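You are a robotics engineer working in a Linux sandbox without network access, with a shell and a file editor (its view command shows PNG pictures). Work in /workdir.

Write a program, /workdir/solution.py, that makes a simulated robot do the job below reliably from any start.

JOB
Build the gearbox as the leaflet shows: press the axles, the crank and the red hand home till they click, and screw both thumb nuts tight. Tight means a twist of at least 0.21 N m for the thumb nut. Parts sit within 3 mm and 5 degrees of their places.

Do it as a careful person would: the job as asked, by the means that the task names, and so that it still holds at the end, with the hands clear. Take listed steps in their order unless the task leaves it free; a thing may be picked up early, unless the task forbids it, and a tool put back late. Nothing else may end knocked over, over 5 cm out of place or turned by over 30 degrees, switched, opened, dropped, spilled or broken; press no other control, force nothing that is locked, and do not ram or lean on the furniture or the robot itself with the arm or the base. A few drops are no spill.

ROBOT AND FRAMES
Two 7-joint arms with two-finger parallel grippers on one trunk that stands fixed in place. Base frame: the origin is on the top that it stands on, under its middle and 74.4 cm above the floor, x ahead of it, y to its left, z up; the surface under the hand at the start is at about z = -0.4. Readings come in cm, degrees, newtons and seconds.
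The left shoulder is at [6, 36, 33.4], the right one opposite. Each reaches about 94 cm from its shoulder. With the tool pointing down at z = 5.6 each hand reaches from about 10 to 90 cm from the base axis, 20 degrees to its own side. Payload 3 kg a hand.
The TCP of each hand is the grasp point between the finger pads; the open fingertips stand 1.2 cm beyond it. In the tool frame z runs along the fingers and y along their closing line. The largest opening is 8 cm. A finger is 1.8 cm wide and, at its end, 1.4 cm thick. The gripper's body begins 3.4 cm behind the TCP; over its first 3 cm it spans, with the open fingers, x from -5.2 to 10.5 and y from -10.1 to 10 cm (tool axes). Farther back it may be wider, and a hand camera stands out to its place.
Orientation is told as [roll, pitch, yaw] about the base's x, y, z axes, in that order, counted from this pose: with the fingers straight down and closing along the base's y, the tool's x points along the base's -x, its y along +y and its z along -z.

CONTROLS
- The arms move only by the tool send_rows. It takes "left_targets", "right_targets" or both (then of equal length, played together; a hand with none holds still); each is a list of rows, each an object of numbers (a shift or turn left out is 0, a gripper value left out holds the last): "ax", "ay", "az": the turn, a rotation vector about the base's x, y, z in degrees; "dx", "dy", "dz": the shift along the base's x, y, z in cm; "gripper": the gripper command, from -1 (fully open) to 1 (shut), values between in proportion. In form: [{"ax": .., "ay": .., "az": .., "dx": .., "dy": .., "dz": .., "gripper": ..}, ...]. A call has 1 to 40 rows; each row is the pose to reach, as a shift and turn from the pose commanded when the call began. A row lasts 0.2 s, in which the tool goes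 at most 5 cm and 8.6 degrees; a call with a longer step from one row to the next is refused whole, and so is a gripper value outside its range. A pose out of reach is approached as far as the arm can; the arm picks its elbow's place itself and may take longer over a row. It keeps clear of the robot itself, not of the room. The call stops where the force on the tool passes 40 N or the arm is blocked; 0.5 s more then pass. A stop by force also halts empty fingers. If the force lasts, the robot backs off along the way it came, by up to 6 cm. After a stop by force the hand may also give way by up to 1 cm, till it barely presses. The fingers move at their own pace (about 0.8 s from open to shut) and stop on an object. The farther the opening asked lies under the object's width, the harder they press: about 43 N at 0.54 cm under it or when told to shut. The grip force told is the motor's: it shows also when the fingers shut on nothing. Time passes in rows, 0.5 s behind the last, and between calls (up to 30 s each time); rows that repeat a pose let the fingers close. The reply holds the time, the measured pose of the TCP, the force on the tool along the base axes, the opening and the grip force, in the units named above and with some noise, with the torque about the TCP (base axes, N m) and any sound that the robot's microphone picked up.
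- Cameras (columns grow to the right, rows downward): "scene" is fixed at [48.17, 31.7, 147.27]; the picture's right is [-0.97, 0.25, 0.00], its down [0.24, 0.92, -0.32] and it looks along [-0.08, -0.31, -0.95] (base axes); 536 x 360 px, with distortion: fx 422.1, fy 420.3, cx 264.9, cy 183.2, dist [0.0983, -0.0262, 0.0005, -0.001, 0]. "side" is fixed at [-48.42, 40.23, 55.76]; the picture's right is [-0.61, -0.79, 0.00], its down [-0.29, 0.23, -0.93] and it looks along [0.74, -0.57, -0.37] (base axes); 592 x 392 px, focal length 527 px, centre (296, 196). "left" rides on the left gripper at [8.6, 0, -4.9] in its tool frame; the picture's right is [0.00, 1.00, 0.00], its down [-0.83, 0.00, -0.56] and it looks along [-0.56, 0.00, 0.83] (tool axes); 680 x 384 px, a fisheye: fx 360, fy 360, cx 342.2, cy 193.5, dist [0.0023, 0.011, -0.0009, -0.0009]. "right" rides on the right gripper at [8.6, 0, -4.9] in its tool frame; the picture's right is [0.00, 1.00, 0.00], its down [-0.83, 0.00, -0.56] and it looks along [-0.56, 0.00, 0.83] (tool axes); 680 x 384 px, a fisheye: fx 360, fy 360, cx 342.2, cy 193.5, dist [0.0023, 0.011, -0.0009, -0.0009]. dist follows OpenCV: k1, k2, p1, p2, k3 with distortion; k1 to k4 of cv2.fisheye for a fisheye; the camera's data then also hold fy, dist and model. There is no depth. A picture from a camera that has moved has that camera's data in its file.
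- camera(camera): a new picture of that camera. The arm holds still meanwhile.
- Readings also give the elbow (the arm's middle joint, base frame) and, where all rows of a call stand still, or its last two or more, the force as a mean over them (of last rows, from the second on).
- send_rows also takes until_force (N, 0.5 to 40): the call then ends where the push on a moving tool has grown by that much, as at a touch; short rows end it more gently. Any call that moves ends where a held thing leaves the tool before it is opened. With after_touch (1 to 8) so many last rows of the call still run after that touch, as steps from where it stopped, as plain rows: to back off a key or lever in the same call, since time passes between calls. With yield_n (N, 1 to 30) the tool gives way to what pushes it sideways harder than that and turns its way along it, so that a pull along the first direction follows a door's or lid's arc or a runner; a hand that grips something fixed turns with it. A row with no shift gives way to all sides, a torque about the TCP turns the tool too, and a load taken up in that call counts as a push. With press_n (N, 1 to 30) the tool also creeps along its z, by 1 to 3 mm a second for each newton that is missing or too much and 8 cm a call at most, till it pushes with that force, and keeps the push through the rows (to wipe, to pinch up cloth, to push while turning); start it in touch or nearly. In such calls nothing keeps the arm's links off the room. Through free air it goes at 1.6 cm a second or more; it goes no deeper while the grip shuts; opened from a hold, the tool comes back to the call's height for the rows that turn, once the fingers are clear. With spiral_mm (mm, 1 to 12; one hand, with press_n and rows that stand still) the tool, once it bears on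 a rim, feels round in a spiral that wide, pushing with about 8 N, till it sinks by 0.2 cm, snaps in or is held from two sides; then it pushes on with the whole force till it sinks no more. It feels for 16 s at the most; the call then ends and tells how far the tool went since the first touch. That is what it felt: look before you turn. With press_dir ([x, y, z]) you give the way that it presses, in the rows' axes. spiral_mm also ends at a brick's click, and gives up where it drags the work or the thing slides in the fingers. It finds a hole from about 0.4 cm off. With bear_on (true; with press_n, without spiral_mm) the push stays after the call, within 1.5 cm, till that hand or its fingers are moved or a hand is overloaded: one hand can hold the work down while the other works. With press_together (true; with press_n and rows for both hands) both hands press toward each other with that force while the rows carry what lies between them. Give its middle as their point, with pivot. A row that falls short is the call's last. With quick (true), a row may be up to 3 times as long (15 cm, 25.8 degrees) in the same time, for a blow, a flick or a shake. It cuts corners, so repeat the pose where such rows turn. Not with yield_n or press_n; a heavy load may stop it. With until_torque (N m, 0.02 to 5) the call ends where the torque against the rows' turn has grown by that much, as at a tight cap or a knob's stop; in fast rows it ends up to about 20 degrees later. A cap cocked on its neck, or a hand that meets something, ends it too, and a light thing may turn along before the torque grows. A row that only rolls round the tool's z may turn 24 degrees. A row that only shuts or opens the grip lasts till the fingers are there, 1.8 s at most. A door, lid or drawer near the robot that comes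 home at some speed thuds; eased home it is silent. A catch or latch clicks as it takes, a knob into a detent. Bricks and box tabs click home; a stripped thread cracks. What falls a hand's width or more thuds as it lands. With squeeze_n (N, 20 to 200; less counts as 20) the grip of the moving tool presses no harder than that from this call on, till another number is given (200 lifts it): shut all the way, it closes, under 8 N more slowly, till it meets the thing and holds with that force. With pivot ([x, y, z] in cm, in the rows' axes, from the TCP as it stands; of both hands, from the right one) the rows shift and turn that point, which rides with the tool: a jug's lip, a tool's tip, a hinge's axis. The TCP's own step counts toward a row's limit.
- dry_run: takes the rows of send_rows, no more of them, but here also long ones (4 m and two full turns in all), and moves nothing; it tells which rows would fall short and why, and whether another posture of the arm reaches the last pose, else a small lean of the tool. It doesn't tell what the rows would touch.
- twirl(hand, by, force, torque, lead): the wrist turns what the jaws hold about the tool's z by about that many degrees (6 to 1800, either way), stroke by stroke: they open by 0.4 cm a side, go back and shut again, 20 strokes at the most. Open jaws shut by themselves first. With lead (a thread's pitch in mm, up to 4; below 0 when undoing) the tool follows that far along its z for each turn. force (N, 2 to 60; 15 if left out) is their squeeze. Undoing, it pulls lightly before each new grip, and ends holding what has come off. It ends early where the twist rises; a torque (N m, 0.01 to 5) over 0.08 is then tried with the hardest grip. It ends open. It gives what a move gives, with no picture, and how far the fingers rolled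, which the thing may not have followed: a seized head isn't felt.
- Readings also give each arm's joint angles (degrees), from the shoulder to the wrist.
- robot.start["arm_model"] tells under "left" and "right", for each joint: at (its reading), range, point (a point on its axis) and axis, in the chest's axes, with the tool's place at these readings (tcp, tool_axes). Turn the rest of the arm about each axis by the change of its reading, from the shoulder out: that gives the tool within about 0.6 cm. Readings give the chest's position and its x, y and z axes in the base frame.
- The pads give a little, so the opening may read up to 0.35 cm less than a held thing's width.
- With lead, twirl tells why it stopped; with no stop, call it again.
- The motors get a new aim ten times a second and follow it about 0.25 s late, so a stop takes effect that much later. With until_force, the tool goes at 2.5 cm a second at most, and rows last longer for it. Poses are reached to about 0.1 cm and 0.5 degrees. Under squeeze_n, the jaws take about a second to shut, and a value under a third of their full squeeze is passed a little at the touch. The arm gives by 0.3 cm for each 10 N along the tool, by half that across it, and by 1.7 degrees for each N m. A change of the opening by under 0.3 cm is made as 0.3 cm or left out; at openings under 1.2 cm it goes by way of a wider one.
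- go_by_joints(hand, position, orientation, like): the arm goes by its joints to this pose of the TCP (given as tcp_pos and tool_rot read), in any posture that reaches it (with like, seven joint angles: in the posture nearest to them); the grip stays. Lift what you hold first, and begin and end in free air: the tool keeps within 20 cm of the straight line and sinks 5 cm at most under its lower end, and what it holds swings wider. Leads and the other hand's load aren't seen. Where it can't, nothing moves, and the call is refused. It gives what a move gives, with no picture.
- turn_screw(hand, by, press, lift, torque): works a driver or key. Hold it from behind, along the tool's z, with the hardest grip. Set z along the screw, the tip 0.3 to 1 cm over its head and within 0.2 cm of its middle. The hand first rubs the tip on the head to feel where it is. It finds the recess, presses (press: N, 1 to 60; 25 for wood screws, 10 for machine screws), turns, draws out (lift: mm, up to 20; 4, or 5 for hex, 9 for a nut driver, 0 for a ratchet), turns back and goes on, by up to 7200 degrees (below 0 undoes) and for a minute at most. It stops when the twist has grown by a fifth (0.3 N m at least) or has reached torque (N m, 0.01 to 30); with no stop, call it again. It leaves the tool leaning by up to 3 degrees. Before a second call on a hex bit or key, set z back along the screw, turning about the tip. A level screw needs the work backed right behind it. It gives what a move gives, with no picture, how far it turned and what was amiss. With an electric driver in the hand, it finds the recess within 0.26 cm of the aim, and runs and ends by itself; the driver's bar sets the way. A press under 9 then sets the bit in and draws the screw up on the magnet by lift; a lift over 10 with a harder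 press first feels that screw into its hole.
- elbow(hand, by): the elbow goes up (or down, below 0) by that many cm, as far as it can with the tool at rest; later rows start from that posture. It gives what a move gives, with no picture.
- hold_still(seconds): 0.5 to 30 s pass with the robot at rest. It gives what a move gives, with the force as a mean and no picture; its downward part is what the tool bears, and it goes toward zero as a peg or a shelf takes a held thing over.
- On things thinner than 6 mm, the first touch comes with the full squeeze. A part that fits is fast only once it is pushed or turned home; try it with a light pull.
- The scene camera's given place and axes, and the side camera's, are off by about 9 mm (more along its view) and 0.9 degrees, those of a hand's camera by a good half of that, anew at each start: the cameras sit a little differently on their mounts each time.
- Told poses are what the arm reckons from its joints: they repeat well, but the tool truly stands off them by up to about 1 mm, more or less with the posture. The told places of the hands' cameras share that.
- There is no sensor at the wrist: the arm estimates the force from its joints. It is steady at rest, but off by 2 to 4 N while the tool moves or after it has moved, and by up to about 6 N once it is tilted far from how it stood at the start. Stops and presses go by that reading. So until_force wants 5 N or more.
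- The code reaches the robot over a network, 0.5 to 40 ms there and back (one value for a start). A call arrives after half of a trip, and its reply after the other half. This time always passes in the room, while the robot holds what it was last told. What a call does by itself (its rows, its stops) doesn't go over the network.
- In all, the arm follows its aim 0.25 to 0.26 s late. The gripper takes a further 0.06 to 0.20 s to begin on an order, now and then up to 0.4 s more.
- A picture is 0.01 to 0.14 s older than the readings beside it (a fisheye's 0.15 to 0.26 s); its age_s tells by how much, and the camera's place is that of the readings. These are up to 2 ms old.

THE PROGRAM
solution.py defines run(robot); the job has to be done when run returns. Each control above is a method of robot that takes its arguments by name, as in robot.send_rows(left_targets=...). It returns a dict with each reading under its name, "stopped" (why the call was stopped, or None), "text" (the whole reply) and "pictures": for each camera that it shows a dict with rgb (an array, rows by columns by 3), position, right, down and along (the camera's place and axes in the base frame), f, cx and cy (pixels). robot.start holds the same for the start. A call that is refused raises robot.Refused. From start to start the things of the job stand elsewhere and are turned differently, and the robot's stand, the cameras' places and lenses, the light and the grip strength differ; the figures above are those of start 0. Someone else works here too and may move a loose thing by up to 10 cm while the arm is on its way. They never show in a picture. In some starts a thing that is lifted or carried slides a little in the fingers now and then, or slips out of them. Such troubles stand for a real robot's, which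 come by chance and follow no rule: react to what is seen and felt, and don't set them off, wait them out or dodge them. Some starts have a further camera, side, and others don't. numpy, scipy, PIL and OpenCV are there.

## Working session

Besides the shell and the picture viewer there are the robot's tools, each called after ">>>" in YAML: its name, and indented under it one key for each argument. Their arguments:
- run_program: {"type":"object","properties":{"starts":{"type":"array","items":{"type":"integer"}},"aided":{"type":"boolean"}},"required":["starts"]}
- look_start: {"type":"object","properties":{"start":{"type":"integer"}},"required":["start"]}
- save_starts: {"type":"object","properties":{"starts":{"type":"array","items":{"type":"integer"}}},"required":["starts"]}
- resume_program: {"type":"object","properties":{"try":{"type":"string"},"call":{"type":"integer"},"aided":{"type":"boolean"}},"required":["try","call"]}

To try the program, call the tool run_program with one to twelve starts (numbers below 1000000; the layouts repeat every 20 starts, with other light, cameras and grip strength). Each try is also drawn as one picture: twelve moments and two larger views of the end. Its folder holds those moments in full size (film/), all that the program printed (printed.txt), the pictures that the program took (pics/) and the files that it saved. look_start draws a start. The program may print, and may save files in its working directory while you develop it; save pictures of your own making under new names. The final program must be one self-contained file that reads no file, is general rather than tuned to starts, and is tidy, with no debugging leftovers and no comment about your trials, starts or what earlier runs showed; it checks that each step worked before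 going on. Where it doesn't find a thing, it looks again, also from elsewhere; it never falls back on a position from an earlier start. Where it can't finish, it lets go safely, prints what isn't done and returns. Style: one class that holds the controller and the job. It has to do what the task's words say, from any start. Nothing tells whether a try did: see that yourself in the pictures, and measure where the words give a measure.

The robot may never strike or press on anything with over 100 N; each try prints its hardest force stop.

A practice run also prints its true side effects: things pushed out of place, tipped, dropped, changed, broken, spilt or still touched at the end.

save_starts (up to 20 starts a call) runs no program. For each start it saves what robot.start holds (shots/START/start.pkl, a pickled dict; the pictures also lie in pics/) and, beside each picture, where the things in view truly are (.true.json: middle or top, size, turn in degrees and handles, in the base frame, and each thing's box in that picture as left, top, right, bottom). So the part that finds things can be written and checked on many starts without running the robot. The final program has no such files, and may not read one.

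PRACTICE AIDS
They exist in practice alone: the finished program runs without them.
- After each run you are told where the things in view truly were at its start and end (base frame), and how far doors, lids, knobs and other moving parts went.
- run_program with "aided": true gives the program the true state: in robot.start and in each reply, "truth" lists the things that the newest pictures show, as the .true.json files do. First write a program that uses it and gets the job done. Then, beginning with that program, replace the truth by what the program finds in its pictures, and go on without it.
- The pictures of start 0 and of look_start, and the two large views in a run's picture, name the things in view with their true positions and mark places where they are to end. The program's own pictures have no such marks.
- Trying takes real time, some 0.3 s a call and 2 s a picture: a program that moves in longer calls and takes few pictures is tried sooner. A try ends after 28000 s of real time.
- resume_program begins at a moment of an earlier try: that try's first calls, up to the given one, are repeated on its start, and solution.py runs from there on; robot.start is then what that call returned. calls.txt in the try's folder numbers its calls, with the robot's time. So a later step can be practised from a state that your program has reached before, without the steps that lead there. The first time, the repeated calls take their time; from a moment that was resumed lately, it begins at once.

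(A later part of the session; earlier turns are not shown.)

>>> run_program:
  starts: [163,164,165,166,167,168,170,172,173,174,175,176]

```text
start 163: the program ran to its end; ended at 1912 s after 1084 calls; force stops 1, the hardest at 44 N; side effects: none; picture: runs/070_start163/film.png
truly, at the start (base frame, cm): gearbox base middle [30.6, 15.5, 4.4], turned -90.0 degrees; short brass collar middle [27.1, -5.3, -0.5], turned 91.0 degrees; short brass collar middle [31.8, -12.1, -0.5], turned -19.0 degrees; medium brass collar middle [15.0, 15.3, 0.1], turned 174.0 degrees; tall brass collar middle [36.0, -34.9, 0.6], turned -66.0 degrees; input pinion middle [52.6, 29.9, 2.5], turned -142.0 degrees; double gear middle [40.1, -13.2, 1.2], turned 19.0 degrees; double gear middle [7.0, 52.0, 0.6], turned -153.0 degrees; output gear middle [46.1, -24.4, 1.7], turned 13.0 degrees; pillar sleeve middle [48.9, 47.0, 1.7], turned 0.0 degrees; pillar sleeve middle [38.9, 13.7, 1.7], turned -69.0 degrees; wooden bridge middle [43.9, 19.5, -0.5], turned -91.0 degrees; scale ring middle [54.8, -12.8, -0.5], turned 128.0 degrees; steel axle middle [27.0, 50.5, 3.4], turned -177.0 degrees; steel axle middle [27.2, 46.5, 3.4], turned -177.0 degrees; steel axle middle [27.4, 42.5, 3.4], turned -177.0 degrees
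truly, at the end (base frame, cm): gearbox base middle [30.7, 15.5, 4.4], turned -91.0 degrees; short brass collar middle [30.8, 23.7, 1.5], turned 94.0 degrees; short brass collar middle [30.7, 18.3, 1.5], turned -4.0 degrees; medium brass collar middle [30.6, 12.8, 2.1], turned 78.0 degrees; tall brass collar middle [30.6, 7.3, 2.6], turned -2.0 degrees; input pinion middle [30.8, 23.7, 5.5], turned 38.0 degrees; double gear middle [30.7, 18.3, 4.2], turned 86.0 degrees; double gear middle [30.6, 12.8, 4.7], turned 73.0 degrees; output gear middle [30.6, 7.3, 6.9], turned 55.0 degrees; pillar sleeve middle [30.5, 1.1, 3.7], turned -76.0 degrees; pillar sleeve middle [30.9, 30.1, 3.7], turned 7.0 degrees; wooden bridge middle [30.7, 15.5, 6.9], turned -91.0 degrees; scale ring middle [30.6, 7.3, 7.9], turned 111.0 degrees; steel axle middle [30.8, 23.7, 3.6], turned 119.0 degrees; steel axle middle [30.7, 18.3, 3.6], turned 107.0 degrees; steel axle middle [30.6, 12.8, 3.6], turned 118.0 degrees
The axle has clicked home.
The axle has clicked home.
The axle has clicked home.
The axle has clicked home.
The short collar is in place.
The short collar is in place.
Setback: the medium collar slipped.
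Setback: the medium collar slipped.
The medium collar is in place.
The tall collar is in place.
The pinion is in place.
The white gear is in place.
The blue gear is in place.
The green gear is in place.
Setback: the sleeve slipped.
Setback: the fingers missed the sleeve.
The sleeve is in place.
The sleeve is in place.
The bridge is in place.
The ring is in place.
The nut is in place.
The nut is in place.
The crank has clicked home.
The red hand has clicked home.
The gearbox is built.

start 164: the program ran to its end; ended at 1551 s after 883 calls; force stops 1, the hardest at 56 N; side effects: none; picture: runs/070_start164/film.png
truly, at the start (base frame, cm): gearbox base middle [29.8, 17.0, 4.8], turned 77.0 degrees; short brass collar middle [20.5, -31.4, -0.1], turned -161.0 degrees; short brass collar middle [48.2, -7.8, -0.1], turned -118.0 degrees; medium brass collar middle [33.2, -29.4, 0.5], turned 142.0 degrees; tall brass collar middle [32.5, -7.6, 1.0], turned -2.0 degrees; input pinion middle [50.5, 16.6, 2.9], turned 115.0 degrees; double gear middle [22.4, -8.2, 1.6], turned 47.0 degrees; double gear middle [28.0, 48.8, 1.0], turned 65.0 degrees; output gear middle [11.7, -23.5, 2.1], turned -120.0 degrees; pillar sleeve middle [54.3, 55.3, 2.1], turned -96.0 degrees; pillar sleeve middle [36.9, -16.3, 2.1], turned -117.0 degrees; wooden bridge middle [42.1, 13.3, -0.1], turned -96.0 degrees; scale ring middle [44.7, -22.2, -0.1], turned -10.0 degrees; steel axle middle [40.1, 49.7, 3.8], turned 168.0 degrees; steel axle middle [39.3, 45.8, 3.8], turned 168.0 degrees; steel axle middle [38.5, 41.8, 3.8], turned 168.0 degrees
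truly, at the end (base frame, cm): gearbox base middle [29.7, 17.0, 4.8], turned 77.0 degrees; short brass collar middle [29.1, 14.4, 1.9], turned 162.0 degrees; short brass collar middle [27.8, 9.1, 1.9], turned -114.0 degrees; medium brass collar middle [30.3, 19.6, 2.5], turned 116.0 degrees; tall brass collar middle [31.5, 25.0, 3.0], turned 11.0 degrees; input pinion middle [27.8, 9.1, 5.9], turned 119.0 degrees; double gear middle [29.1, 14.4, 4.6], turned 88.0 degrees; double gear middle [30.4, 19.6, 5.1], turned -6.0 degrees; output gear middle [31.5, 25.0, 7.3], turned -164.0 degrees; pillar sleeve middle [26.4, 2.9, 4.1], turned -175.0 degrees; pillar sleeve middle [33.0, 31.1, 4.1], turned -142.0 degrees; wooden bridge middle [29.8, 17.0, 7.3], turned -103.0 degrees; scale ring middle [31.6, 25.0, 8.2], turned 9.0 degrees; steel axle middle [27.8, 9.0, 4.0], turned 89.0 degrees; steel axle middle [31.5, 25.0, 4.0], turned 122.0 degrees; steel axle middle [29.1, 14.3, 4.0], turned 162.0 degrees
The axle has clicked home.
The axle has clicked home.
The axle has clicked home.
The axle has clicked home.
The short collar is in place.
The short collar is in place.
The medium collar is in place.
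The tall collar is in place.
The pinion is in place.
The white gear is in place.
The blue gear is in place.
The green gear is in place.
The sleeve is in place.
The sleeve is in place.
The bridge is in place.
The ring is in place.
The nut is in place.
The nut is in place.
The crank has clicked home.
The red hand has clicked home.
The gearbox is built.

start 165: the program ran to its end; ended at 1748 s after 983 calls; force stops 1, the hardest at 40 N; side effects: none; picture: runs/070_start165/film.png
truly, at the start (base frame, cm): gearbox base middle [32.2, 21.3, 5.4], turned -97.0 degrees; short brass collar middle [33.5, -16.3, 0.5], turned 73.0 degrees; short brass collar middle [20.8, 26.0, 0.5], turned 25.0 degrees; medium brass collar middle [59.3, 7.0, 1.0], turned -9.0 degrees; tall brass collar middle [9.4, 20.1, 1.6], turned -91.0 degrees; input pinion middle [30.8, 70.8, 3.4], turned -78.0 degrees; double gear middle [29.7, -2.3, 2.1], turned -81.0 degrees; double gear middle [38.7, 60.5, 1.6], turned -52.0 degrees; output gear middle [10.4, -10.5, 2.6], turned -178.0 degrees; pillar sleeve middle [51.1, 57.9, 2.6], turned -26.0 degrees; pillar sleeve middle [21.5, -15.4, 2.6], turned -165.0 degrees; wooden bridge middle [45.5, 23.5, 0.5], turned -94.0 degrees; scale ring middle [47.0, -11.0, 0.4], turned 14.0 degrees; steel axle middle [14.2, 64.5, 4.3], turned -146.0 degrees; steel axle middle [16.4, 61.2, 4.3], turned -146.0 degrees; steel axle middle [18.6, 57.9, 4.3], turned -146.0 degrees
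truly, at the end (base frame, cm): gearbox base middle [32.1, 21.3, 5.4], turned -98.0 degrees; short brass collar middle [32.5, 24.0, 2.5], turned 41.0 degrees; medium brass collar middle [31.7, 18.6, 3.0], turned 26.0 degrees; input pinion middle [33.2, 29.4, 6.4], turned -154.0 degrees; double gear middle [32.4, 24.0, 5.1], turned -72.0 degrees; double gear middle [31.7, 18.6, 5.7], turned -123.0 degrees; output gear middle [30.9, 13.2, 7.8], turned -28.0 degrees; pillar sleeve middle [34.1, 35.6, 4.6], turned -52.0 degrees; pillar sleeve middle [30.1, 7.0, 4.6], turned 167.0 degrees; wooden bridge middle [32.1, 21.3, 7.8], turned -98.0 degrees; scale ring middle [30.9, 13.1, 8.8], turned 62.0 degrees; steel axle middle [33.2, 29.4, 4.5], turned 106.0 degrees; steel axle middle [32.4, 24.0, 4.5], turned 130.0 degrees; steel axle middle [31.7, 18.6, 4.5], turned 113.0 degrees; steel axle middle [30.9, 13.2, 4.5], turned 95.0 degrees; thumb nut middle [30.0, 6.9, 9.1], turned 50.0 degrees
The axle has clicked home.
The axle has clicked home.
The axle has clicked home.
The axle has clicked home.
The short collar is in place.
The short collar is in place.
The medium collar is in place.
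The tall collar is in place.
The pinion is in place.
Setback: the fingers missed the white gear.
The white gear is in place.
The blue gear is in place.
The green gear is in place.
The sleeve is in place.
The sleeve is in place.
The bridge is in place.
The ring is in place.
Setback: the base is not where it was.
The nut is in place.
The nut is in place.
The crank has clicked home.
The red hand has clicked home.
The gearbox is built.

start 166: the program ran to its end; ended at 1672 s after 918 calls; force stops 2, the hardest at 44 N; side effects: none; picture: runs/070_start166/film.png
truly, at the start (base frame, cm): gearbox base middle [19.6, 12.1, 5.4], turned -118.0 degrees; short brass collar middle [38.1, -25.6, 0.5], turned -90.0 degrees; short brass collar middle [42.9, -19.9, 0.5], turned 76.0 degrees; medium brass collar middle [38.0, 10.9, 1.0], turned 25.0 degrees; tall brass collar middle [49.2, -30.2, 1.6], turned 88.0 degrees; input pinion middle [55.2, 49.9, 3.4], turned 165.0 degrees; double gear middle [8.1, -19.8, 2.1], turned 163.0 degrees; double gear middle [33.9, 65.1, 1.6], turned -68.0 degrees; output gear middle [41.5, -12.9, 2.6], turned -102.0 degrees; pillar sleeve middle [56.2, 59.1, 2.6], turned -168.0 degrees; pillar sleeve middle [36.7, -3.7, 2.6], turned 35.0 degrees; wooden bridge middle [44.8, 20.8, 0.5], turned -93.0 degrees; scale ring middle [53.1, -14.5, 0.4], turned 15.0 degrees; steel axle middle [30.1, 48.1, 4.3], turned 160.0 degrees; steel axle middle [28.8, 44.4, 4.3], turned 160.0 degrees; steel axle middle [27.4, 40.6, 4.3], turned 160.0 degrees
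truly, at the end (base frame, cm): gearbox base middle [19.7, 12.0, 5.4], turned -119.0 degrees; short brass collar middle [23.6, 19.1, 2.5], turned 130.0 degrees; medium brass collar middle [18.3, 9.6, 3.0], turned 47.0 degrees; tall brass collar middle [15.8, 4.8, 3.6], turned -28.0 degrees; input pinion middle [23.6, 19.1, 6.4], turned 104.0 degrees; double gear middle [21.0, 14.4, 5.1], turned 23.0 degrees; double gear middle [18.3, 9.6, 5.7], turned -113.0 degrees; output gear middle [15.8, 4.9, 7.8], turned -76.0 degrees; pillar sleeve middle [26.7, 24.6, 4.6], turned 133.0 degrees; pillar sleeve middle [12.7, -0.7, 4.6], turned 45.0 degrees; wooden bridge middle [19.7, 12.0, 7.8], turned -119.0 degrees; scale ring middle [15.8, 4.8, 8.8], turned 52.0 degrees; steel axle middle [23.6, 19.1, 4.5], turned 89.0 degrees; steel axle middle [21.0, 14.3, 4.5], turned 76.0 degrees; steel axle middle [18.4, 9.6, 4.5], turned 138.0 degrees; steel axle middle [15.8, 4.8, 4.5], turned -131.0 degrees
The axle has clicked home.
The axle has clicked home.
The axle has clicked home.
The axle has clicked home.
The short collar is in place.
The short collar is in place.
The medium collar is in place.
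The tall collar is in place.
The pinion is in place.
The white gear is in place.
The blue gear is in place.
The green gear is in place.
The sleeve is in place.
The sleeve is in place.
The bridge is in place.
The ring is in place.
The nut is in place.
The nut is in place.
The crank has clicked home.
The red hand has clicked home.
The gearbox is built.

start 167: the program ran to its end; ended at 1709 s after 962 calls; force stops 0; side effects: none; picture: runs/070_start167/film.png
truly, at the start (base frame, cm): gearbox base middle [29.2, 21.2, 4.8], turned -81.0 degrees; short brass collar middle [13.4, -21.5, -0.1], turned 66.0 degrees; short brass collar middle [17.5, -11.2, -0.1], turned 35.0 degrees; medium brass collar middle [47.9, -9.4, 0.5], turned 106.0 degrees; tall brass collar middle [29.9, -17.3, 1.0], turned 20.0 degrees; input pinion middle [25.1, 62.2, 2.9], turned 40.0 degrees; double gear middle [12.5, 13.3, 1.6], turned 141.0 degrees; double gear middle [12.1, 47.3, 1.0], turned -78.0 degrees; output gear middle [31.4, -5.2, 2.1], turned 25.0 degrees; pillar sleeve middle [46.3, 22.6, 2.1], turned -2.0 degrees; pillar sleeve middle [50.3, 7.8, 2.1], turned -138.0 degrees; wooden bridge middle [39.2, 21.3, -0.1], turned -88.0 degrees; scale ring middle [41.5, -3.3, -0.1], turned 41.0 degrees; steel axle middle [25.6, 54.4, 3.8], turned -170.0 degrees; steel axle middle [26.3, 50.5, 3.8], turned -170.0 degrees; steel axle middle [27.0, 46.5, 3.8], turned -170.0 degrees
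truly, at the end (base frame, cm): gearbox base middle [29.1, 21.3, 4.8], turned -81.0 degrees; short brass collar middle [28.7, 23.9, 1.9], turned 25.0 degrees; short brass collar middle [27.8, 29.3, 1.9], turned 84.0 degrees; medium brass collar middle [29.5, 18.6, 2.5], turned 84.0 degrees; tall brass collar middle [30.4, 13.2, 3.0], turned 53.0 degrees; input pinion middle [27.9, 29.4, 5.9], turned -35.0 degrees; double gear middle [28.7, 24.0, 4.6], turned 104.0 degrees; double gear middle [29.5, 18.6, 5.1], turned 171.0 degrees; output gear middle [30.5, 13.2, 7.3], turned 18.0 degrees; pillar sleeve middle [31.4, 7.0, 4.1], turned -12.0 degrees; pillar sleeve middle [26.9, 35.5, 4.1], turned -61.0 degrees; wooden bridge middle [29.2, 21.3, 7.3], turned -81.0 degrees; scale ring middle [30.5, 13.2, 8.2], turned 70.0 degrees; steel axle middle [27.9, 29.4, 4.0], turned 159.0 degrees; steel axle middle [28.7, 24.0, 4.0], turned 130.0 degrees; steel axle middle [29.5, 18.6, 4.0], turned 130.0 degrees
The axle has clicked home.
The axle has clicked home.
The axle has clicked home.
The axle has clicked home.
The short collar is in place.
The short collar is in place.
The medium collar is in place.
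The tall collar is in place.
The pinion is in place.
The white gear is in place.
The blue gear is in place.
The green gear is in place.
The sleeve is in place.
The sleeve is in place.
The bridge is in place.
The ring is in place.
The nut is in place.
The nut is in place.
The crank has clicked home.
The red hand has clicked home.
The gearbox is built.

start 168: the program ran to its end; ended at 1705 s after 978 calls; force stops 1, the hardest at 40 N; side effects: none; picture: runs/070_start168/film.png
truly, at the start (base frame, cm): gearbox base middle [30.5, 22.8, 4.6], turned -86.0 degrees; short brass collar middle [46.6, 22.4, -0.3], turned 160.0 degrees; short brass collar middle [39.2, -6.3, -0.3], turned 17.0 degrees; medium brass collar middle [27.2, -30.8, 0.2], turned -151.0 degrees; tall brass collar middle [21.5, 11.6, 0.8], turned 9.0 degrees; input pinion middle [5.2, 55.0, 2.6], turned -116.0 degrees; double gear middle [37.5, -15.9, 1.3], turned -140.0 degrees; double gear middle [42.8, 53.8, 0.8], turned -94.0 degrees; output gear middle [16.4, -12.8, 1.8], turned 85.0 degrees; pillar sleeve middle [50.4, 37.1, 1.9], turned 77.0 degrees; pillar sleeve middle [24.3, -13.3, 1.9], turned -163.0 degrees; wooden bridge middle [41.5, 21.5, -0.3], turned -87.0 degrees; scale ring middle [52.1, -7.4, -0.4], turned 164.0 degrees; steel axle middle [28.1, 55.6, 3.5], turned -167.0 degrees; steel axle middle [28.9, 51.7, 3.5], turned -167.0 degrees; steel axle middle [29.8, 47.8, 3.5], turned -167.0 degrees
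truly, at the end (base frame, cm): gearbox base middle [30.4, 22.7, 4.6], turned -86.0 degrees; short brass collar middle [29.8, 30.9, 1.7], turned -146.0 degrees; short brass collar middle [30.3, 25.4, 1.7], turned -20.0 degrees; medium brass collar middle [30.6, 20.0, 2.2], turned -165.0 degrees; tall brass collar middle [31.0, 14.6, 2.8], turned -1.0 degrees; input pinion middle [29.8, 30.8, 5.6], turned -143.0 degrees; double gear middle [30.3, 25.4, 4.3], turned -115.0 degrees; double gear middle [30.6, 20.0, 4.9], turned -148.0 degrees; output gear middle [31.1, 14.6, 7.0], turned 125.0 degrees; pillar sleeve middle [31.6, 8.3, 3.9], turned 81.0 degrees; pillar sleeve middle [29.3, 37.2, 3.9], turned -93.0 degrees; wooden bridge middle [30.4, 22.7, 7.1], turned -86.0 degrees; scale ring middle [31.1, 14.6, 8.0], turned 179.0 degrees; steel axle middle [29.8, 30.9, 3.7], turned 141.0 degrees; steel axle middle [30.2, 25.4, 3.7], turned 143.0 degrees; steel axle middle [30.6, 20.0, 3.7], turned 127.0 degrees
The axle has clicked home.
The axle has clicked home.
The axle has clicked home.
The axle has clicked home.
The short collar is in place.
The short collar is in place.
The medium collar is in place.
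The tall collar is in place.
The pinion is in place.
The white gear is in place.
Setback: the fingers missed the blue gear.
Setback: the blue gear slipped.
The blue gear is in place.
The green gear is in place.
The sleeve is in place.
The sleeve is in place.
The bridge is in place.
The ring is in place.
Setback: the nut slipped.
The nut is in place.
The nut is in place.
The crank has clicked home.
The red hand has clicked home.
The gearbox is built.

start 170: the program ran to its end; ended at 1672 s after 894 calls; force stops 1, the hardest at 40 N; side effects: none; picture: runs/070_start170/film.png
truly, at the start (base frame, cm): gearbox base middle [31.2, 8.6, 4.9], turned -80.0 degrees; short brass collar middle [32.6, -13.4, 0.0], turned -131.0 degrees; short brass collar middle [17.5, 20.5, 0.0], turned 146.0 degrees; medium brass collar middle [58.5, -25.0, 0.5], turned 107.0 degrees; tall brass collar middle [20.3, 2.8, 1.1], turned 133.0 degrees; input pinion middle [45.9, 26.5, 2.9], turned -102.0 degrees; double gear middle [9.4, 8.7, 1.6], turned -10.0 degrees; double gear middle [42.6, 39.4, 1.1], turned -84.0 degrees; output gear middle [40.4, -36.9, 2.1], turned -12.0 degrees; pillar sleeve middle [53.1, 19.2, 2.1], turned -18.0 degrees; pillar sleeve middle [48.3, -6.8, 2.1], turned 49.0 degrees; wooden bridge middle [41.5, 9.7, 0.0], turned -85.0 degrees; scale ring middle [47.4, -15.6, -0.1], turned -177.0 degrees; steel axle middle [26.3, 47.2, 3.8], turned -161.0 degrees; steel axle middle [27.6, 43.4, 3.8], turned -161.0 degrees; steel axle middle [29.0, 39.7, 3.8], turned -161.0 degrees
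truly, at the end (base frame, cm): gearbox base middle [31.1, 8.6, 4.9], turned -81.0 degrees; short brass collar middle [30.7, 11.3, 2.0], turned 115.0 degrees; medium brass collar middle [31.6, 5.9, 2.5], turned 105.0 degrees; tall brass collar middle [32.5, 0.6, 3.1], turned 122.0 degrees; input pinion middle [29.8, 16.7, 5.9], turned -109.0 degrees; double gear middle [30.7, 11.3, 4.6], turned 24.0 degrees; double gear middle [31.6, 5.9, 5.2], turned -147.0 degrees; output gear middle [32.5, 0.6, 7.3], turned -3.0 degrees; pillar sleeve middle [33.5, -5.7, 4.1], turned 48.0 degrees; pillar sleeve middle [28.8, 22.9, 4.1], turned 51.0 degrees; wooden bridge middle [31.1, 8.7, 7.3], turned 99.0 degrees; scale ring middle [32.5, 0.6, 8.3], turned -169.0 degrees; steel axle middle [31.6, 5.9, 4.0], turned 115.0 degrees; steel axle middle [32.5, 0.6, 4.0], turned -21.0 degrees; steel axle middle [30.7, 11.3, 4.0], turned -67.0 degrees; steel axle middle [29.8, 16.7, 4.0], turned -63.0 degrees
The axle has clicked home.
The axle has clicked home.
The axle has clicked home.
The axle has clicked home.
The short collar is in place.
The short collar is in place.
The medium collar is in place.
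The tall collar is in place.
Setback: the pinion is not where it was.
The pinion is in place.
The white gear is in place.
The blue gear is in place.
The green gear is in place.
The sleeve is in place.
The sleeve is in place.
The bridge is in place.
The ring is in place.
Setback: the base is not where it was.
The nut is in place.
The nut is in place.
The crank has clicked home.
The red hand has clicked home.
The gearbox is built.

start 172: the program ran to its end; ended at 1851 s after 1103 calls; force stops 1, the hardest at 40 N; side effects: none; picture: runs/070_start172/film.png
truly, at the start (base frame, cm): gearbox base middle [31.9, 24.2, 5.2], turned -95.0 degrees; short brass collar middle [21.3, 24.3, 0.3], turned 175.0 degrees; short brass collar middle [39.7, 20.4, 0.3], turned -72.0 degrees; medium brass collar middle [20.2, 15.0, 0.9], turned 175.0 degrees; tall brass collar middle [60.0, -5.1, 1.4], turned 31.0 degrees; input pinion middle [7.2, 49.1, 3.3], turned 171.0 degrees; double gear middle [19.6, -14.5, 2.0], turned 69.0 degrees; double gear middle [47.9, 67.8, 1.4], turned -73.0 degrees; output gear middle [6.6, 11.5, 2.5], turned -86.0 degrees; pillar sleeve middle [33.2, 53.2, 2.5], turned 60.0 degrees; pillar sleeve middle [16.7, 27.3, 2.5], turned 103.0 degrees; wooden bridge middle [46.5, 15.3, 0.3], turned 76.0 degrees; scale ring middle [46.1, -11.8, 0.3], turned 14.0 degrees; steel axle middle [28.0, 61.2, 4.2], turned 177.0 degrees; steel axle middle [27.7, 57.2, 4.2], turned 177.0 degrees; steel axle middle [27.5, 53.2, 4.2], turned 177.0 degrees
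truly, at the end (base frame, cm): gearbox base middle [31.8, 24.3, 5.2], turned -95.0 degrees; short brass collar middle [32.0, 27.0, 2.3], turned 118.0 degrees; short brass collar middle [32.4, 32.4, 2.3], turned -80.0 degrees; medium brass collar middle [31.6, 21.5, 2.9], turned 155.0 degrees; tall brass collar middle [31.1, 16.1, 3.4], turned 56.0 degrees; input pinion middle [32.5, 32.4, 6.3], turned 121.0 degrees; double gear middle [32.0, 27.0, 5.0], turned 99.0 degrees; double gear middle [31.5, 21.5, 5.5], turned -134.0 degrees; output gear middle [31.1, 16.1, 7.7], turned -45.0 degrees; pillar sleeve middle [33.0, 38.7, 4.5], turned 37.0 degrees; pillar sleeve middle [30.6, 9.8, 4.5], turned 56.0 degrees; wooden bridge middle [31.8, 24.3, 7.7], turned 85.0 degrees; scale ring middle [31.1, 16.1, 8.6], turned 28.0 degrees; steel axle middle [32.5, 32.4, 4.4], turned 116.0 degrees; steel axle middle [32.0, 27.0, 4.4], turned 112.0 degrees; steel axle middle [31.5, 21.5, 4.4], turned 98.0 degrees
The axle has clicked home.
The axle has clicked home.
The axle has clicked home.
The axle has clicked home.
The short collar is in place.
The short collar is in place.
The medium collar is in place.
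The tall collar is in place.
The pinion is in place.
The white gear is in place.
The blue gear is in place.
The green gear is in place.
The sleeve is in place.
The sleeve is in place.
Setback: the base is not where it was.
The bridge is in place.
The ring is in place.
Setback: the base is not where it was.
The nut is in place.
The nut is in place.
The crank has clicked home.
The red hand has clicked home.
The gearbox is built.

start 173: the program ran to its end; ended at 1759 s after 981 calls; force stops 0; side effects: none; picture: runs/070_start173/film.png
truly, at the start (base frame, cm): gearbox base middle [19.3, 5.7, 5.1], turned 97.0 degrees; short brass collar middle [42.8, -21.9, 0.2], turned -38.0 degrees; short brass collar middle [48.4, -6.3, 0.2], turned -172.0 degrees; medium brass collar middle [15.6, -26.5, 0.7], turned -122.0 degrees; tall brass collar middle [27.0, -15.3, 1.3], turned -112.0 degrees; input pinion middle [36.5, 40.4, 3.1], turned 78.0 degrees; double gear middle [55.1, -30.5, 1.8], turned 124.0 degrees; double gear middle [57.6, 53.5, 1.3], turned 1.0 degrees; output gear middle [35.0, -18.3, 2.3], turned 7.0 degrees; pillar sleeve middle [23.2, 28.4, 2.4], turned 61.0 degrees; pillar sleeve middle [26.2, -26.0, 2.4], turned 173.0 degrees; wooden bridge middle [41.3, 10.3, 0.2], turned -88.0 degrees; scale ring middle [32.2, 11.7, 0.1], turned -52.0 degrees; steel axle middle [26.3, 49.9, 4.0], turned -173.0 degrees; steel axle middle [26.8, 45.9, 4.0], turned -173.0 degrees; steel axle middle [27.3, 41.9, 4.0], turned -173.0 degrees
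truly, at the end (base frame, cm): gearbox base middle [19.3, 5.7, 5.1], turned 96.0 degrees; short brass collar middle [20.2, -2.5, 2.2], turned 170.0 degrees; tall brass collar middle [18.4, 13.8, 3.3], turned -104.0 degrees; input pinion middle [20.2, -2.4, 6.1], turned -91.0 degrees; double gear middle [19.6, 3.0, 4.8], turned -96.0 degrees; double gear middle [19.0, 8.4, 5.4], turned 134.0 degrees; output gear middle [18.4, 13.8, 7.5], turned 15.0 degrees; pillar sleeve middle [17.7, 20.0, 4.4], turned 27.0 degrees; pillar sleeve middle [21.0, -8.7, 4.4], turned -146.0 degrees; wooden bridge middle [19.3, 5.7, 7.6], turned -84.0 degrees; scale ring middle [18.4, 13.8, 8.5], turned 6.0 degrees; steel axle middle [20.2, -2.4, 4.2], turned 100.0 degrees; steel axle middle [19.6, 3.0, 4.2], turned 127.0 degrees; steel axle middle [18.4, 13.8, 4.2], turned 143.0 degrees; steel axle middle [19.0, 8.4, 4.2], turned -88.0 degrees; thumb nut middle [17.7, 20.1, 8.9], turned 149.0 degrees
The axle has clicked home.
The axle has clicked home.
The axle has clicked home.
The axle has clicked home.
The short collar is in place.
The short collar is in place.
The medium collar is in place.
The tall collar is in place.
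The pinion is in place.
The white gear is in place.
The blue gear is in place.
The green gear is in place.
The sleeve is in place.
The sleeve is in place.
The bridge is in place.
The ring is in place.
Setback: the base is not where it was.
The nut is in place.
The nut is in place.
The crank has clicked home.
Setback: the red hand slipped.
The red hand has clicked home.
The gearbox is built.

start 174: the program ran to its end; ended at 2059 s after 1011 calls; force stops 0; side effects: none; picture: runs/070_start174/film.png
truly, at the start (base frame, cm): gearbox base middle [15.9, 2.1, 4.9], turned -99.0 degrees; short brass collar middle [25.1, -6.1, 0.0], turned -21.0 degrees; short brass collar middle [30.2, -25.7, 0.0], turned 59.0 degrees; medium brass collar middle [47.1, -28.6, 0.5], turned -82.0 degrees; tall brass collar middle [41.0, -33.4, 1.1], turned -15.0 degrees; input pinion middle [34.2, 39.6, 2.9], turned -106.0 degrees; double gear middle [30.1, -40.0, 1.6], turned -43.0 degrees; double gear middle [34.1, 21.4, 1.1], turned 36.0 degrees; output gear middle [1.0, -14.4, 2.1], turned 173.0 degrees; pillar sleeve middle [19.1, 46.1, 2.1], turned 9.0 degrees; pillar sleeve middle [37.6, 3.9, 2.1], turned -98.0 degrees; wooden bridge middle [56.5, -15.9, 0.0], turned -159.0 degrees; scale ring middle [20.4, -31.3, -0.1], turned 31.0 degrees; steel axle middle [18.7, 35.2, 3.8], turned 165.0 degrees; steel axle middle [17.7, 31.4, 3.8], turned 165.0 degrees; steel axle middle [16.7, 27.5, 3.8], turned 165.0 degrees
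truly, at the end (base frame, cm): gearbox base middle [15.9, 2.1, 4.9], turned -99.0 degrees; short brass collar middle [17.1, 10.2, 2.0], turned -22.0 degrees; short brass collar middle [16.3, 4.8, 2.0], turned 98.0 degrees; medium brass collar middle [15.4, -0.6, 2.5], turned 90.0 degrees; tall brass collar middle [14.6, -5.9, 3.1], turned -22.0 degrees; input pinion middle [17.2, 10.2, 5.9], turned -38.0 degrees; double gear middle [16.3, 4.9, 4.6], turned 6.0 degrees; double gear middle [15.4, -0.6, 5.2], turned 26.0 degrees; output gear middle [14.5, -6.0, 7.3], turned 107.0 degrees; pillar sleeve middle [13.6, -12.2, 4.1], turned -32.0 degrees; pillar sleeve middle [18.1, 16.4, 4.1], turned 12.0 degrees; wooden bridge middle [15.8, 2.2, 7.3], turned -99.0 degrees; scale ring middle [14.5, -6.0, 8.3], turned -15.0 degrees; steel axle middle [15.4, -0.6, 4.0], turned 156.0 degrees; steel axle middle [14.6, -5.9, 4.0], turned 171.0 degrees; steel axle middle [16.3, 4.8, 4.0], turned -99.0 degrees
The axle has clicked home.
The axle has clicked home.
The axle has clicked home.
The axle has clicked home.
The short collar is in place.
The short collar is in place.
The medium collar is in place.
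The tall collar is in place.
The pinion is in place.
The white gear is in place.
The blue gear is in place.
Setback: the arm did not get there.
Setback: the arm did not get there.
Setback: the fingers missed the green gear.
Setback: no hand got at the green gear.
Setback: the arm did not get there.
The green gear is in place.
The sleeve is in place.
The sleeve is in place.
The bridge is in place.
The ring is in place.
Setback: the base is not where it was.
The nut is in place.
Setback: the nut slipped.
Setback: the nut slipped.
The nut is in place.
The crank has clicked home.
The red hand has clicked home.
The gearbox is built.

start 175: the program ran to its end; ended at 2084 s after 1041 calls; force stops 1, the hardest at 40 N; side effects: none; picture: runs/070_start175/film.png
truly, at the start (base frame, cm): gearbox base middle [25.8, 13.6, 4.5], turned -88.0 degrees; short brass collar middle [0.8, -9.7, -0.4], turned 82.0 degrees; short brass collar middle [26.3, -6.4, -0.4], turned -142.0 degrees; medium brass collar middle [24.1, -31.1, 0.2], turned 84.0 degrees; tall brass collar middle [42.2, -22.6, 0.7], turned 115.0 degrees; input pinion middle [13.0, 21.0, 2.6], turned 158.0 degrees; double gear middle [52.0, -12.2, 1.3], turned 134.0 degrees; double gear middle [17.9, 58.5, 0.7], turned -102.0 degrees; output gear middle [10.7, 3.3, 1.8], turned 20.0 degrees; pillar sleeve middle [45.3, 10.0, 1.8], turned -12.0 degrees; pillar sleeve middle [20.3, -6.5, 1.8], turned -127.0 degrees; wooden bridge middle [39.4, 13.3, -0.4], turned -86.0 degrees; scale ring middle [27.2, -21.1, -0.4], turned -61.0 degrees; steel axle middle [22.3, 46.7, 3.5], turned -178.0 degrees; steel axle middle [22.5, 42.7, 3.5], turned -178.0 degrees; steel axle middle [22.7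, 38.7, 3.5], turned -178.0 degrees
truly, at the end (base frame, cm): gearbox base middle [25.8, 13.6, 4.5], turned -88.0 degrees; short brass collar middle [25.5, 21.8, 1.6], turned 173.0 degrees; medium brass collar middle [25.9, 10.9, 2.2], turned 71.0 degrees; tall brass collar middle [26.0, 5.5, 2.7], turned 152.0 degrees; input pinion middle [25.5, 21.8, 5.6], turned 159.0 degrees; double gear middle [25.6, 16.4, 4.3], turned -154.0 degrees; double gear middle [25.9, 10.9, 4.8], turned 140.0 degrees; output gear middle [26.0, 5.4, 7.0], turned -8.0 degrees; pillar sleeve middle [25.3, 28.1, 3.8], turned -42.0 degrees; pillar sleeve middle [26.2, -0.9, 3.8], turned -113.0 degrees; wooden bridge middle [25.8, 13.7, 7.0], turned -88.0 degrees; scale ring middle [26.0, 5.5, 7.9], turned -116.0 degrees; steel axle middle [25.5, 21.8, 3.7], turned 107.0 degrees; steel axle middle [25.7, 16.4, 3.7], turned 107.0 degrees; steel axle middle [25.9, 10.9, 3.7], turned 107.0 degrees; steel axle middle [26.0, 5.5, 3.7], turned 165.0 degrees
Setback: no hand got at the nut.
Setback: no hand got at the nut.
The axle has clicked home.
The axle has clicked home.
The axle has clicked home.
The axle has clicked home.
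The short collar is in place.
Setback: the arm did not get there.
Setback: the fingers missed the short collar.
The short collar is in place.
The medium collar is in place.
The tall collar is in place.
The pinion is in place.
The white gear is in place.
The blue gear is in place.
The green gear is in place.
The sleeve is in place.
The sleeve is in place.
The bridge is in place.
The ring is in place.
The nut is in place.
The nut is in place.
The crank has clicked home.
The red hand has clicked home.
The gearbox is built.

start 176: the program ran to its end; ended at 1978 s after 949 calls; force stops 1, the hardest at 40 N; side effects: none; picture: runs/070_start176/film.png
truly, at the start (base frame, cm): gearbox base middle [29.3, 1.0, 4.8], turned -94.0 degrees; short brass collar middle [12.2, -18.6, -0.1], turned -27.0 degrees; short brass collar middle [15.9, -3.3, -0.1], turned -143.0 degrees; medium brass collar middle [14.4, -28.5, 0.4], turned -51.0 degrees; tall brass collar middle [21.2, -1.0, 1.0], turned -160.0 degrees; input pinion middle [45.7, -7.9, 2.8], turned 31.0 degrees; double gear middle [3.7, -20.4, 1.5], turned 85.0 degrees; double gear middle [53.9, 43.1, 1.0], turned 19.0 degrees; output gear middle [54.0, -21.9, 2.0], turned -151.0 degrees; pillar sleeve middle [52.2, 13.3, 2.1], turned 143.0 degrees; pillar sleeve middle [14.7, 5.3, 2.1], turned -95.0 degrees; wooden bridge middle [38.7, 3.5, -0.1], turned -93.0 degrees; scale ring middle [41.5, -25.0, -0.2], turned 72.0 degrees; steel axle middle [24.6, 38.2, 3.7], turned -171.0 degrees; steel axle middle [25.2, 34.2, 3.7], turned -171.0 degrees; steel axle middle [25.9, 30.3, 3.7], turned -171.0 degrees
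truly, at the end (base frame, cm): gearbox base middle [29.3, 1.0, 4.8], turned -94.0 degrees; short brass collar middle [30.0, 9.2, 1.9], turned -151.0 degrees; short brass collar middle [29.6, 3.7, 1.9], turned -70.0 degrees; medium brass collar middle [29.1, -1.8, 2.4], turned -89.0 degrees; tall brass collar middle [28.7, -7.2, 3.0], turned -148.0 degrees; input pinion middle [30.0, 9.2, 5.8], turned 75.0 degrees; double gear middle [29.5, 3.7, 4.5], turned -31.0 degrees; double gear middle [29.1, -1.7, 5.1], turned -52.0 degrees; output gear middle [28.7, -7.3, 7.2], turned -99.0 degrees; pillar sleeve middle [30.4, 15.5, 4.1], turned 153.0 degrees; pillar sleeve middle [28.1, -13.5, 4.1], turned -129.0 degrees; wooden bridge middle [29.2, 0.9, 7.3], turned 85.0 degrees; scale ring middle [28.7, -7.2, 8.2], turned 134.0 degrees; steel axle middle [28.7, -7.2, 4.0], turned -98.0 degrees; steel axle middle [29.1, -1.8, 3.9], turned -97.0 degrees; steel axle middle [29.5, 3.7, 3.9], turned -96.0 degrees
Setback: no hand got at the medium collar.
Setback: no hand got at the medium collar.
The axle has clicked home.
The axle has clicked home.
The axle has clicked home.
The axle has clicked home.
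The short collar is in place.
The short collar is in place.
The medium collar is in place.
The tall collar is in place.
The pinion is in place.
The white gear is in place.
The blue gear is in place.
The green gear is in place.
The sleeve is in place.
The sleeve is in place.
The bridge is in place.
The ring is in place.
Setback: the base is not where it was.
The nut is in place.
The nut is in place.
The crank has clicked home.
The red hand has clicked home.
The gearbox is built.
```

```bash
cd /workdir; ls runs/070_start163 runs/070_start163/film; python -c "
from PIL import Image
print(Image.open('runs/070_start163/film.png').size)"; cmp solution.py runs/070_start163/solution.py && echo same; ls runs/070_start163/pics | tail -6
```

```text
runs/070_start163:
calls.txt
film
film.png
pics
printed.txt
solution.py

runs/070_start163/film:
00_0s.png
01_47s.png
02_96s.png
03_174s.png
04_278s.png
05_432s.png
06_680s.png
07_839s.png
08_1033s.png
09_1274s.png
10_1570s.png
11_1912s.png
(1280, 1000)
same
973_left.json
973_left.png
982_left.json
982_left.png
994_left.json
994_left.png
```

View /workdir/runs/070_start163/film.png

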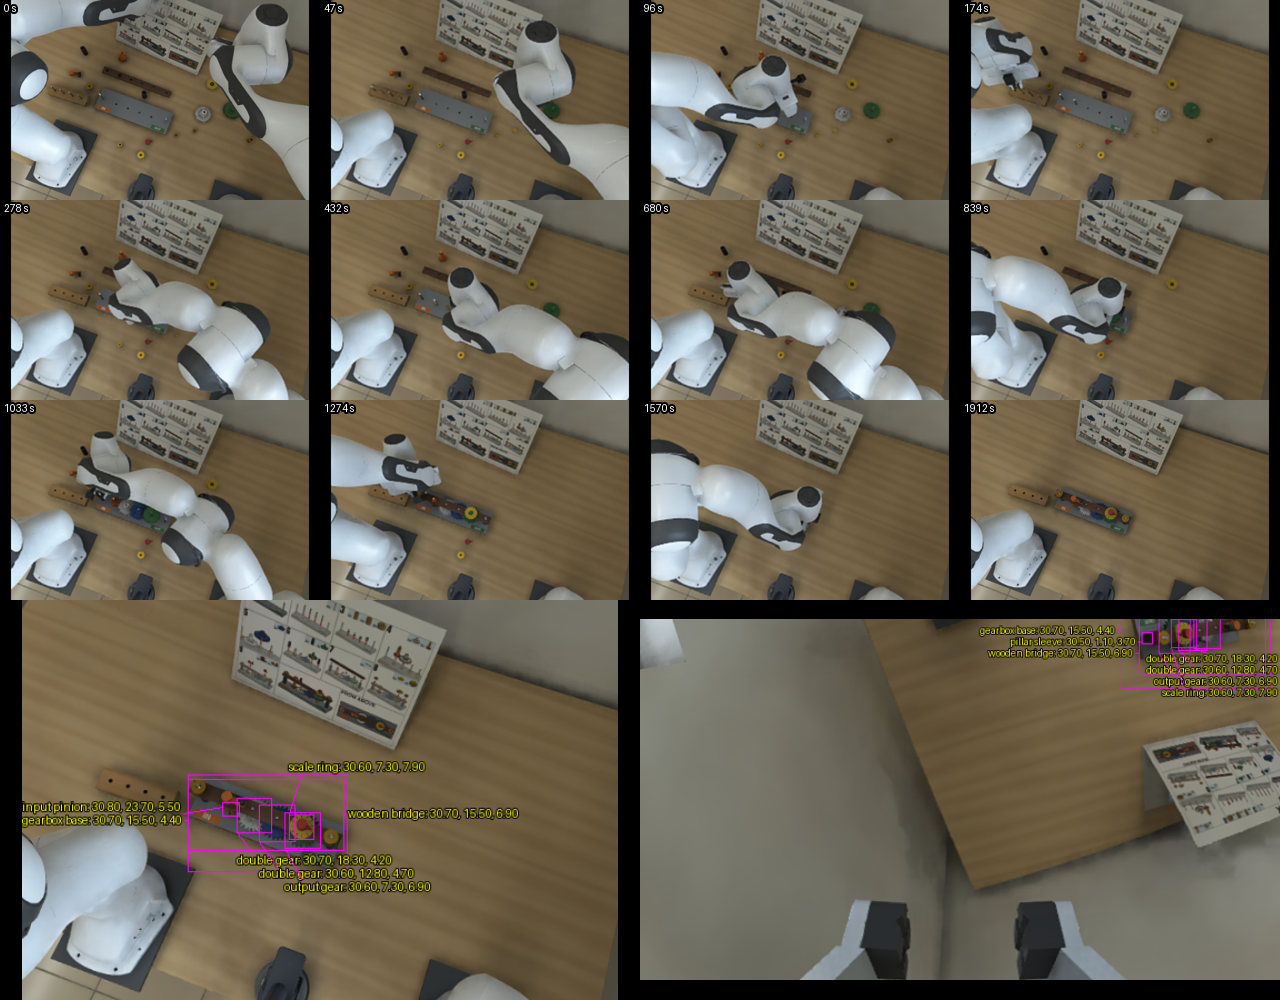

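```bash
cd /workdir; cmp solution.py runs/070_start163/solution.py && echo same
for s in 163 164 165 166 167 168 170 172 173 174 175 176; do echo $s $(ls runs/070_start$s/pics/*.png | sed 's/.*\///' | sort -n | tail -5); done; tail -12 runs/070_start163/calls.txt | cut -c1-260; grep -n "twirl" runs/070_start163/calls.txt | cut -c1-400 | head; cat runs/070_start163/printed.txt | tail -5
```

```text
same
163 1087_left.png 1109_right.png 1117_right.png 1132_left.png 1141_left.png
164 889_left.png 906_left.png 914_left.png 929_right.png 938_right.png
165 997_right.png 1006_right.png 1019_right.png 1027_right.png 1039_right.png
166 920_left.png 942_right.png 951_right.png 964_right.png 973_right.png
167 967_left.png 989_right.png 998_right.png 1011_right.png 1019_right.png
168 984_left.png 1006_right.png 1015_right.png 1026_right.png 1034_right.png
170 899_left.png 921_right.png 929_right.png 941_right.png 950_right.png
172 1111_left.png 1129_left.png 1137_left.png 1151_left.png 1160_left.png
173 1017_left.png 1020_left.png 1023_left.png 1027_left.png 1037_left.png
174 1014_left.png 1035_right.png 1044_right.png 1059_left.png 1068_left.png
175 1036_left.png 1057_right.png 1067_right.png 1082_right.png 1091_right.png
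176 943_left.png 959_left.png 968_left.png 994_left.png 1003_left.png
1073 1893.5 s hold_still
1074 1893.5 s camera
1075 1894.4 s send_rows
1076 1896.1 s send_rows
1077 1900.0 s send_rows
1078 1900.9 s send_rows
1079 1902.9 s send_rows
1080 1905.8 s send_rows
1081 1907.1 s send_rows
1082 1908.2 s send_rows
1083 1910.4 s go_by_joints
1084 1912.3 s go_by_joints
The nut is in place.
The nut is in place.
The crank has clicked home.
The red hand has clicked home.
The gearbox is built.
```

```bash
cd /workdir; grep -n "    def " solution.py | tail -50; grep -n "until_torque\|twirl" solution.py
```

```text
1239:    def loose(self, name):
1242:    def locate(self, part, guesses=()):
1269:    def riders(self, thing):
1276:    def in_holder(pose, holder):
1279:    def holders_of(self, pose):
1282:    def blocks(self, without=None, finished=False):
1304:    def place_of(self, part):
1308:    def way_to(self, tool, lift=3.0, back=4.0):
1313:    def holds(self, part):
1315:        def hold(at, yaw, width, cost=0.0, swivel=0):
1342:    def hang(self, tool):
1347:    def grasps(self, part, tilt, play=0.0):
1369:    def pickups(self, hand, part, tilt, blocks):
1378:    def all_pickups(self, part, blocks):
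1382:    def effort(self, part, blocks):
1391:    def touches(self, crest, blocks, count=1500):
1398:        def tools_at(angles):
1415:    def ways_out(self, part, blocks):
1428:    def drags(self, part):
1448:    def seat(self, step, turn=0.0):
1451:    def on_pin(self, pose, step):
1456:    def approach(self, step, held, turn):
1462:    def deliveries(self, hand, step, held, blocks):
1471:    def rightable(held):
1475:    def free_spots(self, part, hands, blocks):
1489:    def setdowns(self, pickup, held, taker):
1520:    def takers(self, step, blocks):
1533:    def plan(self, step, parts):
1557:    def balls(self, kind):
1564:    def pick(self, pickup):
1597:    def release(self, hand, opening, way):
1604:    def seek(self, hand, mouth, depth=0.8):
1629:    def put_down(self, stations):
1639:    def drag(self, part):
1657:    def let_go(self):
1674:    def support(self, view, shape, pose):
1682:    def sight_base(self, hand):
1696:    def thread(self, step):
1716:    def either_hand(self, options, x):
1721:    def feel(self, x, top, straddle=0.0, press=False):
1747:    def free_turn(self, hand, poses, blocks):
1753:    def screw(self, step, high):
1757:        def turned(tool, angle, up=0.0):
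1773:        def turn_to(angle, pace, lead=0.0, **options):
1795:    def settle(self, part, step):
1819:    def recover(self, setback, step):
1835:    def attempt(self, step):
1858:    def make_room(self, _):
1874:    def persist(self, action, step):
1888:    def build(self):
1785:                turn_to(first + 24, 1.5, until_torque=self.TIGHT)
1788:                high -= self.PITCH * turn_to(last, 8, self.PITCH, squeeze_n=20, until_torque=1.5 * self.TIGHT)
```

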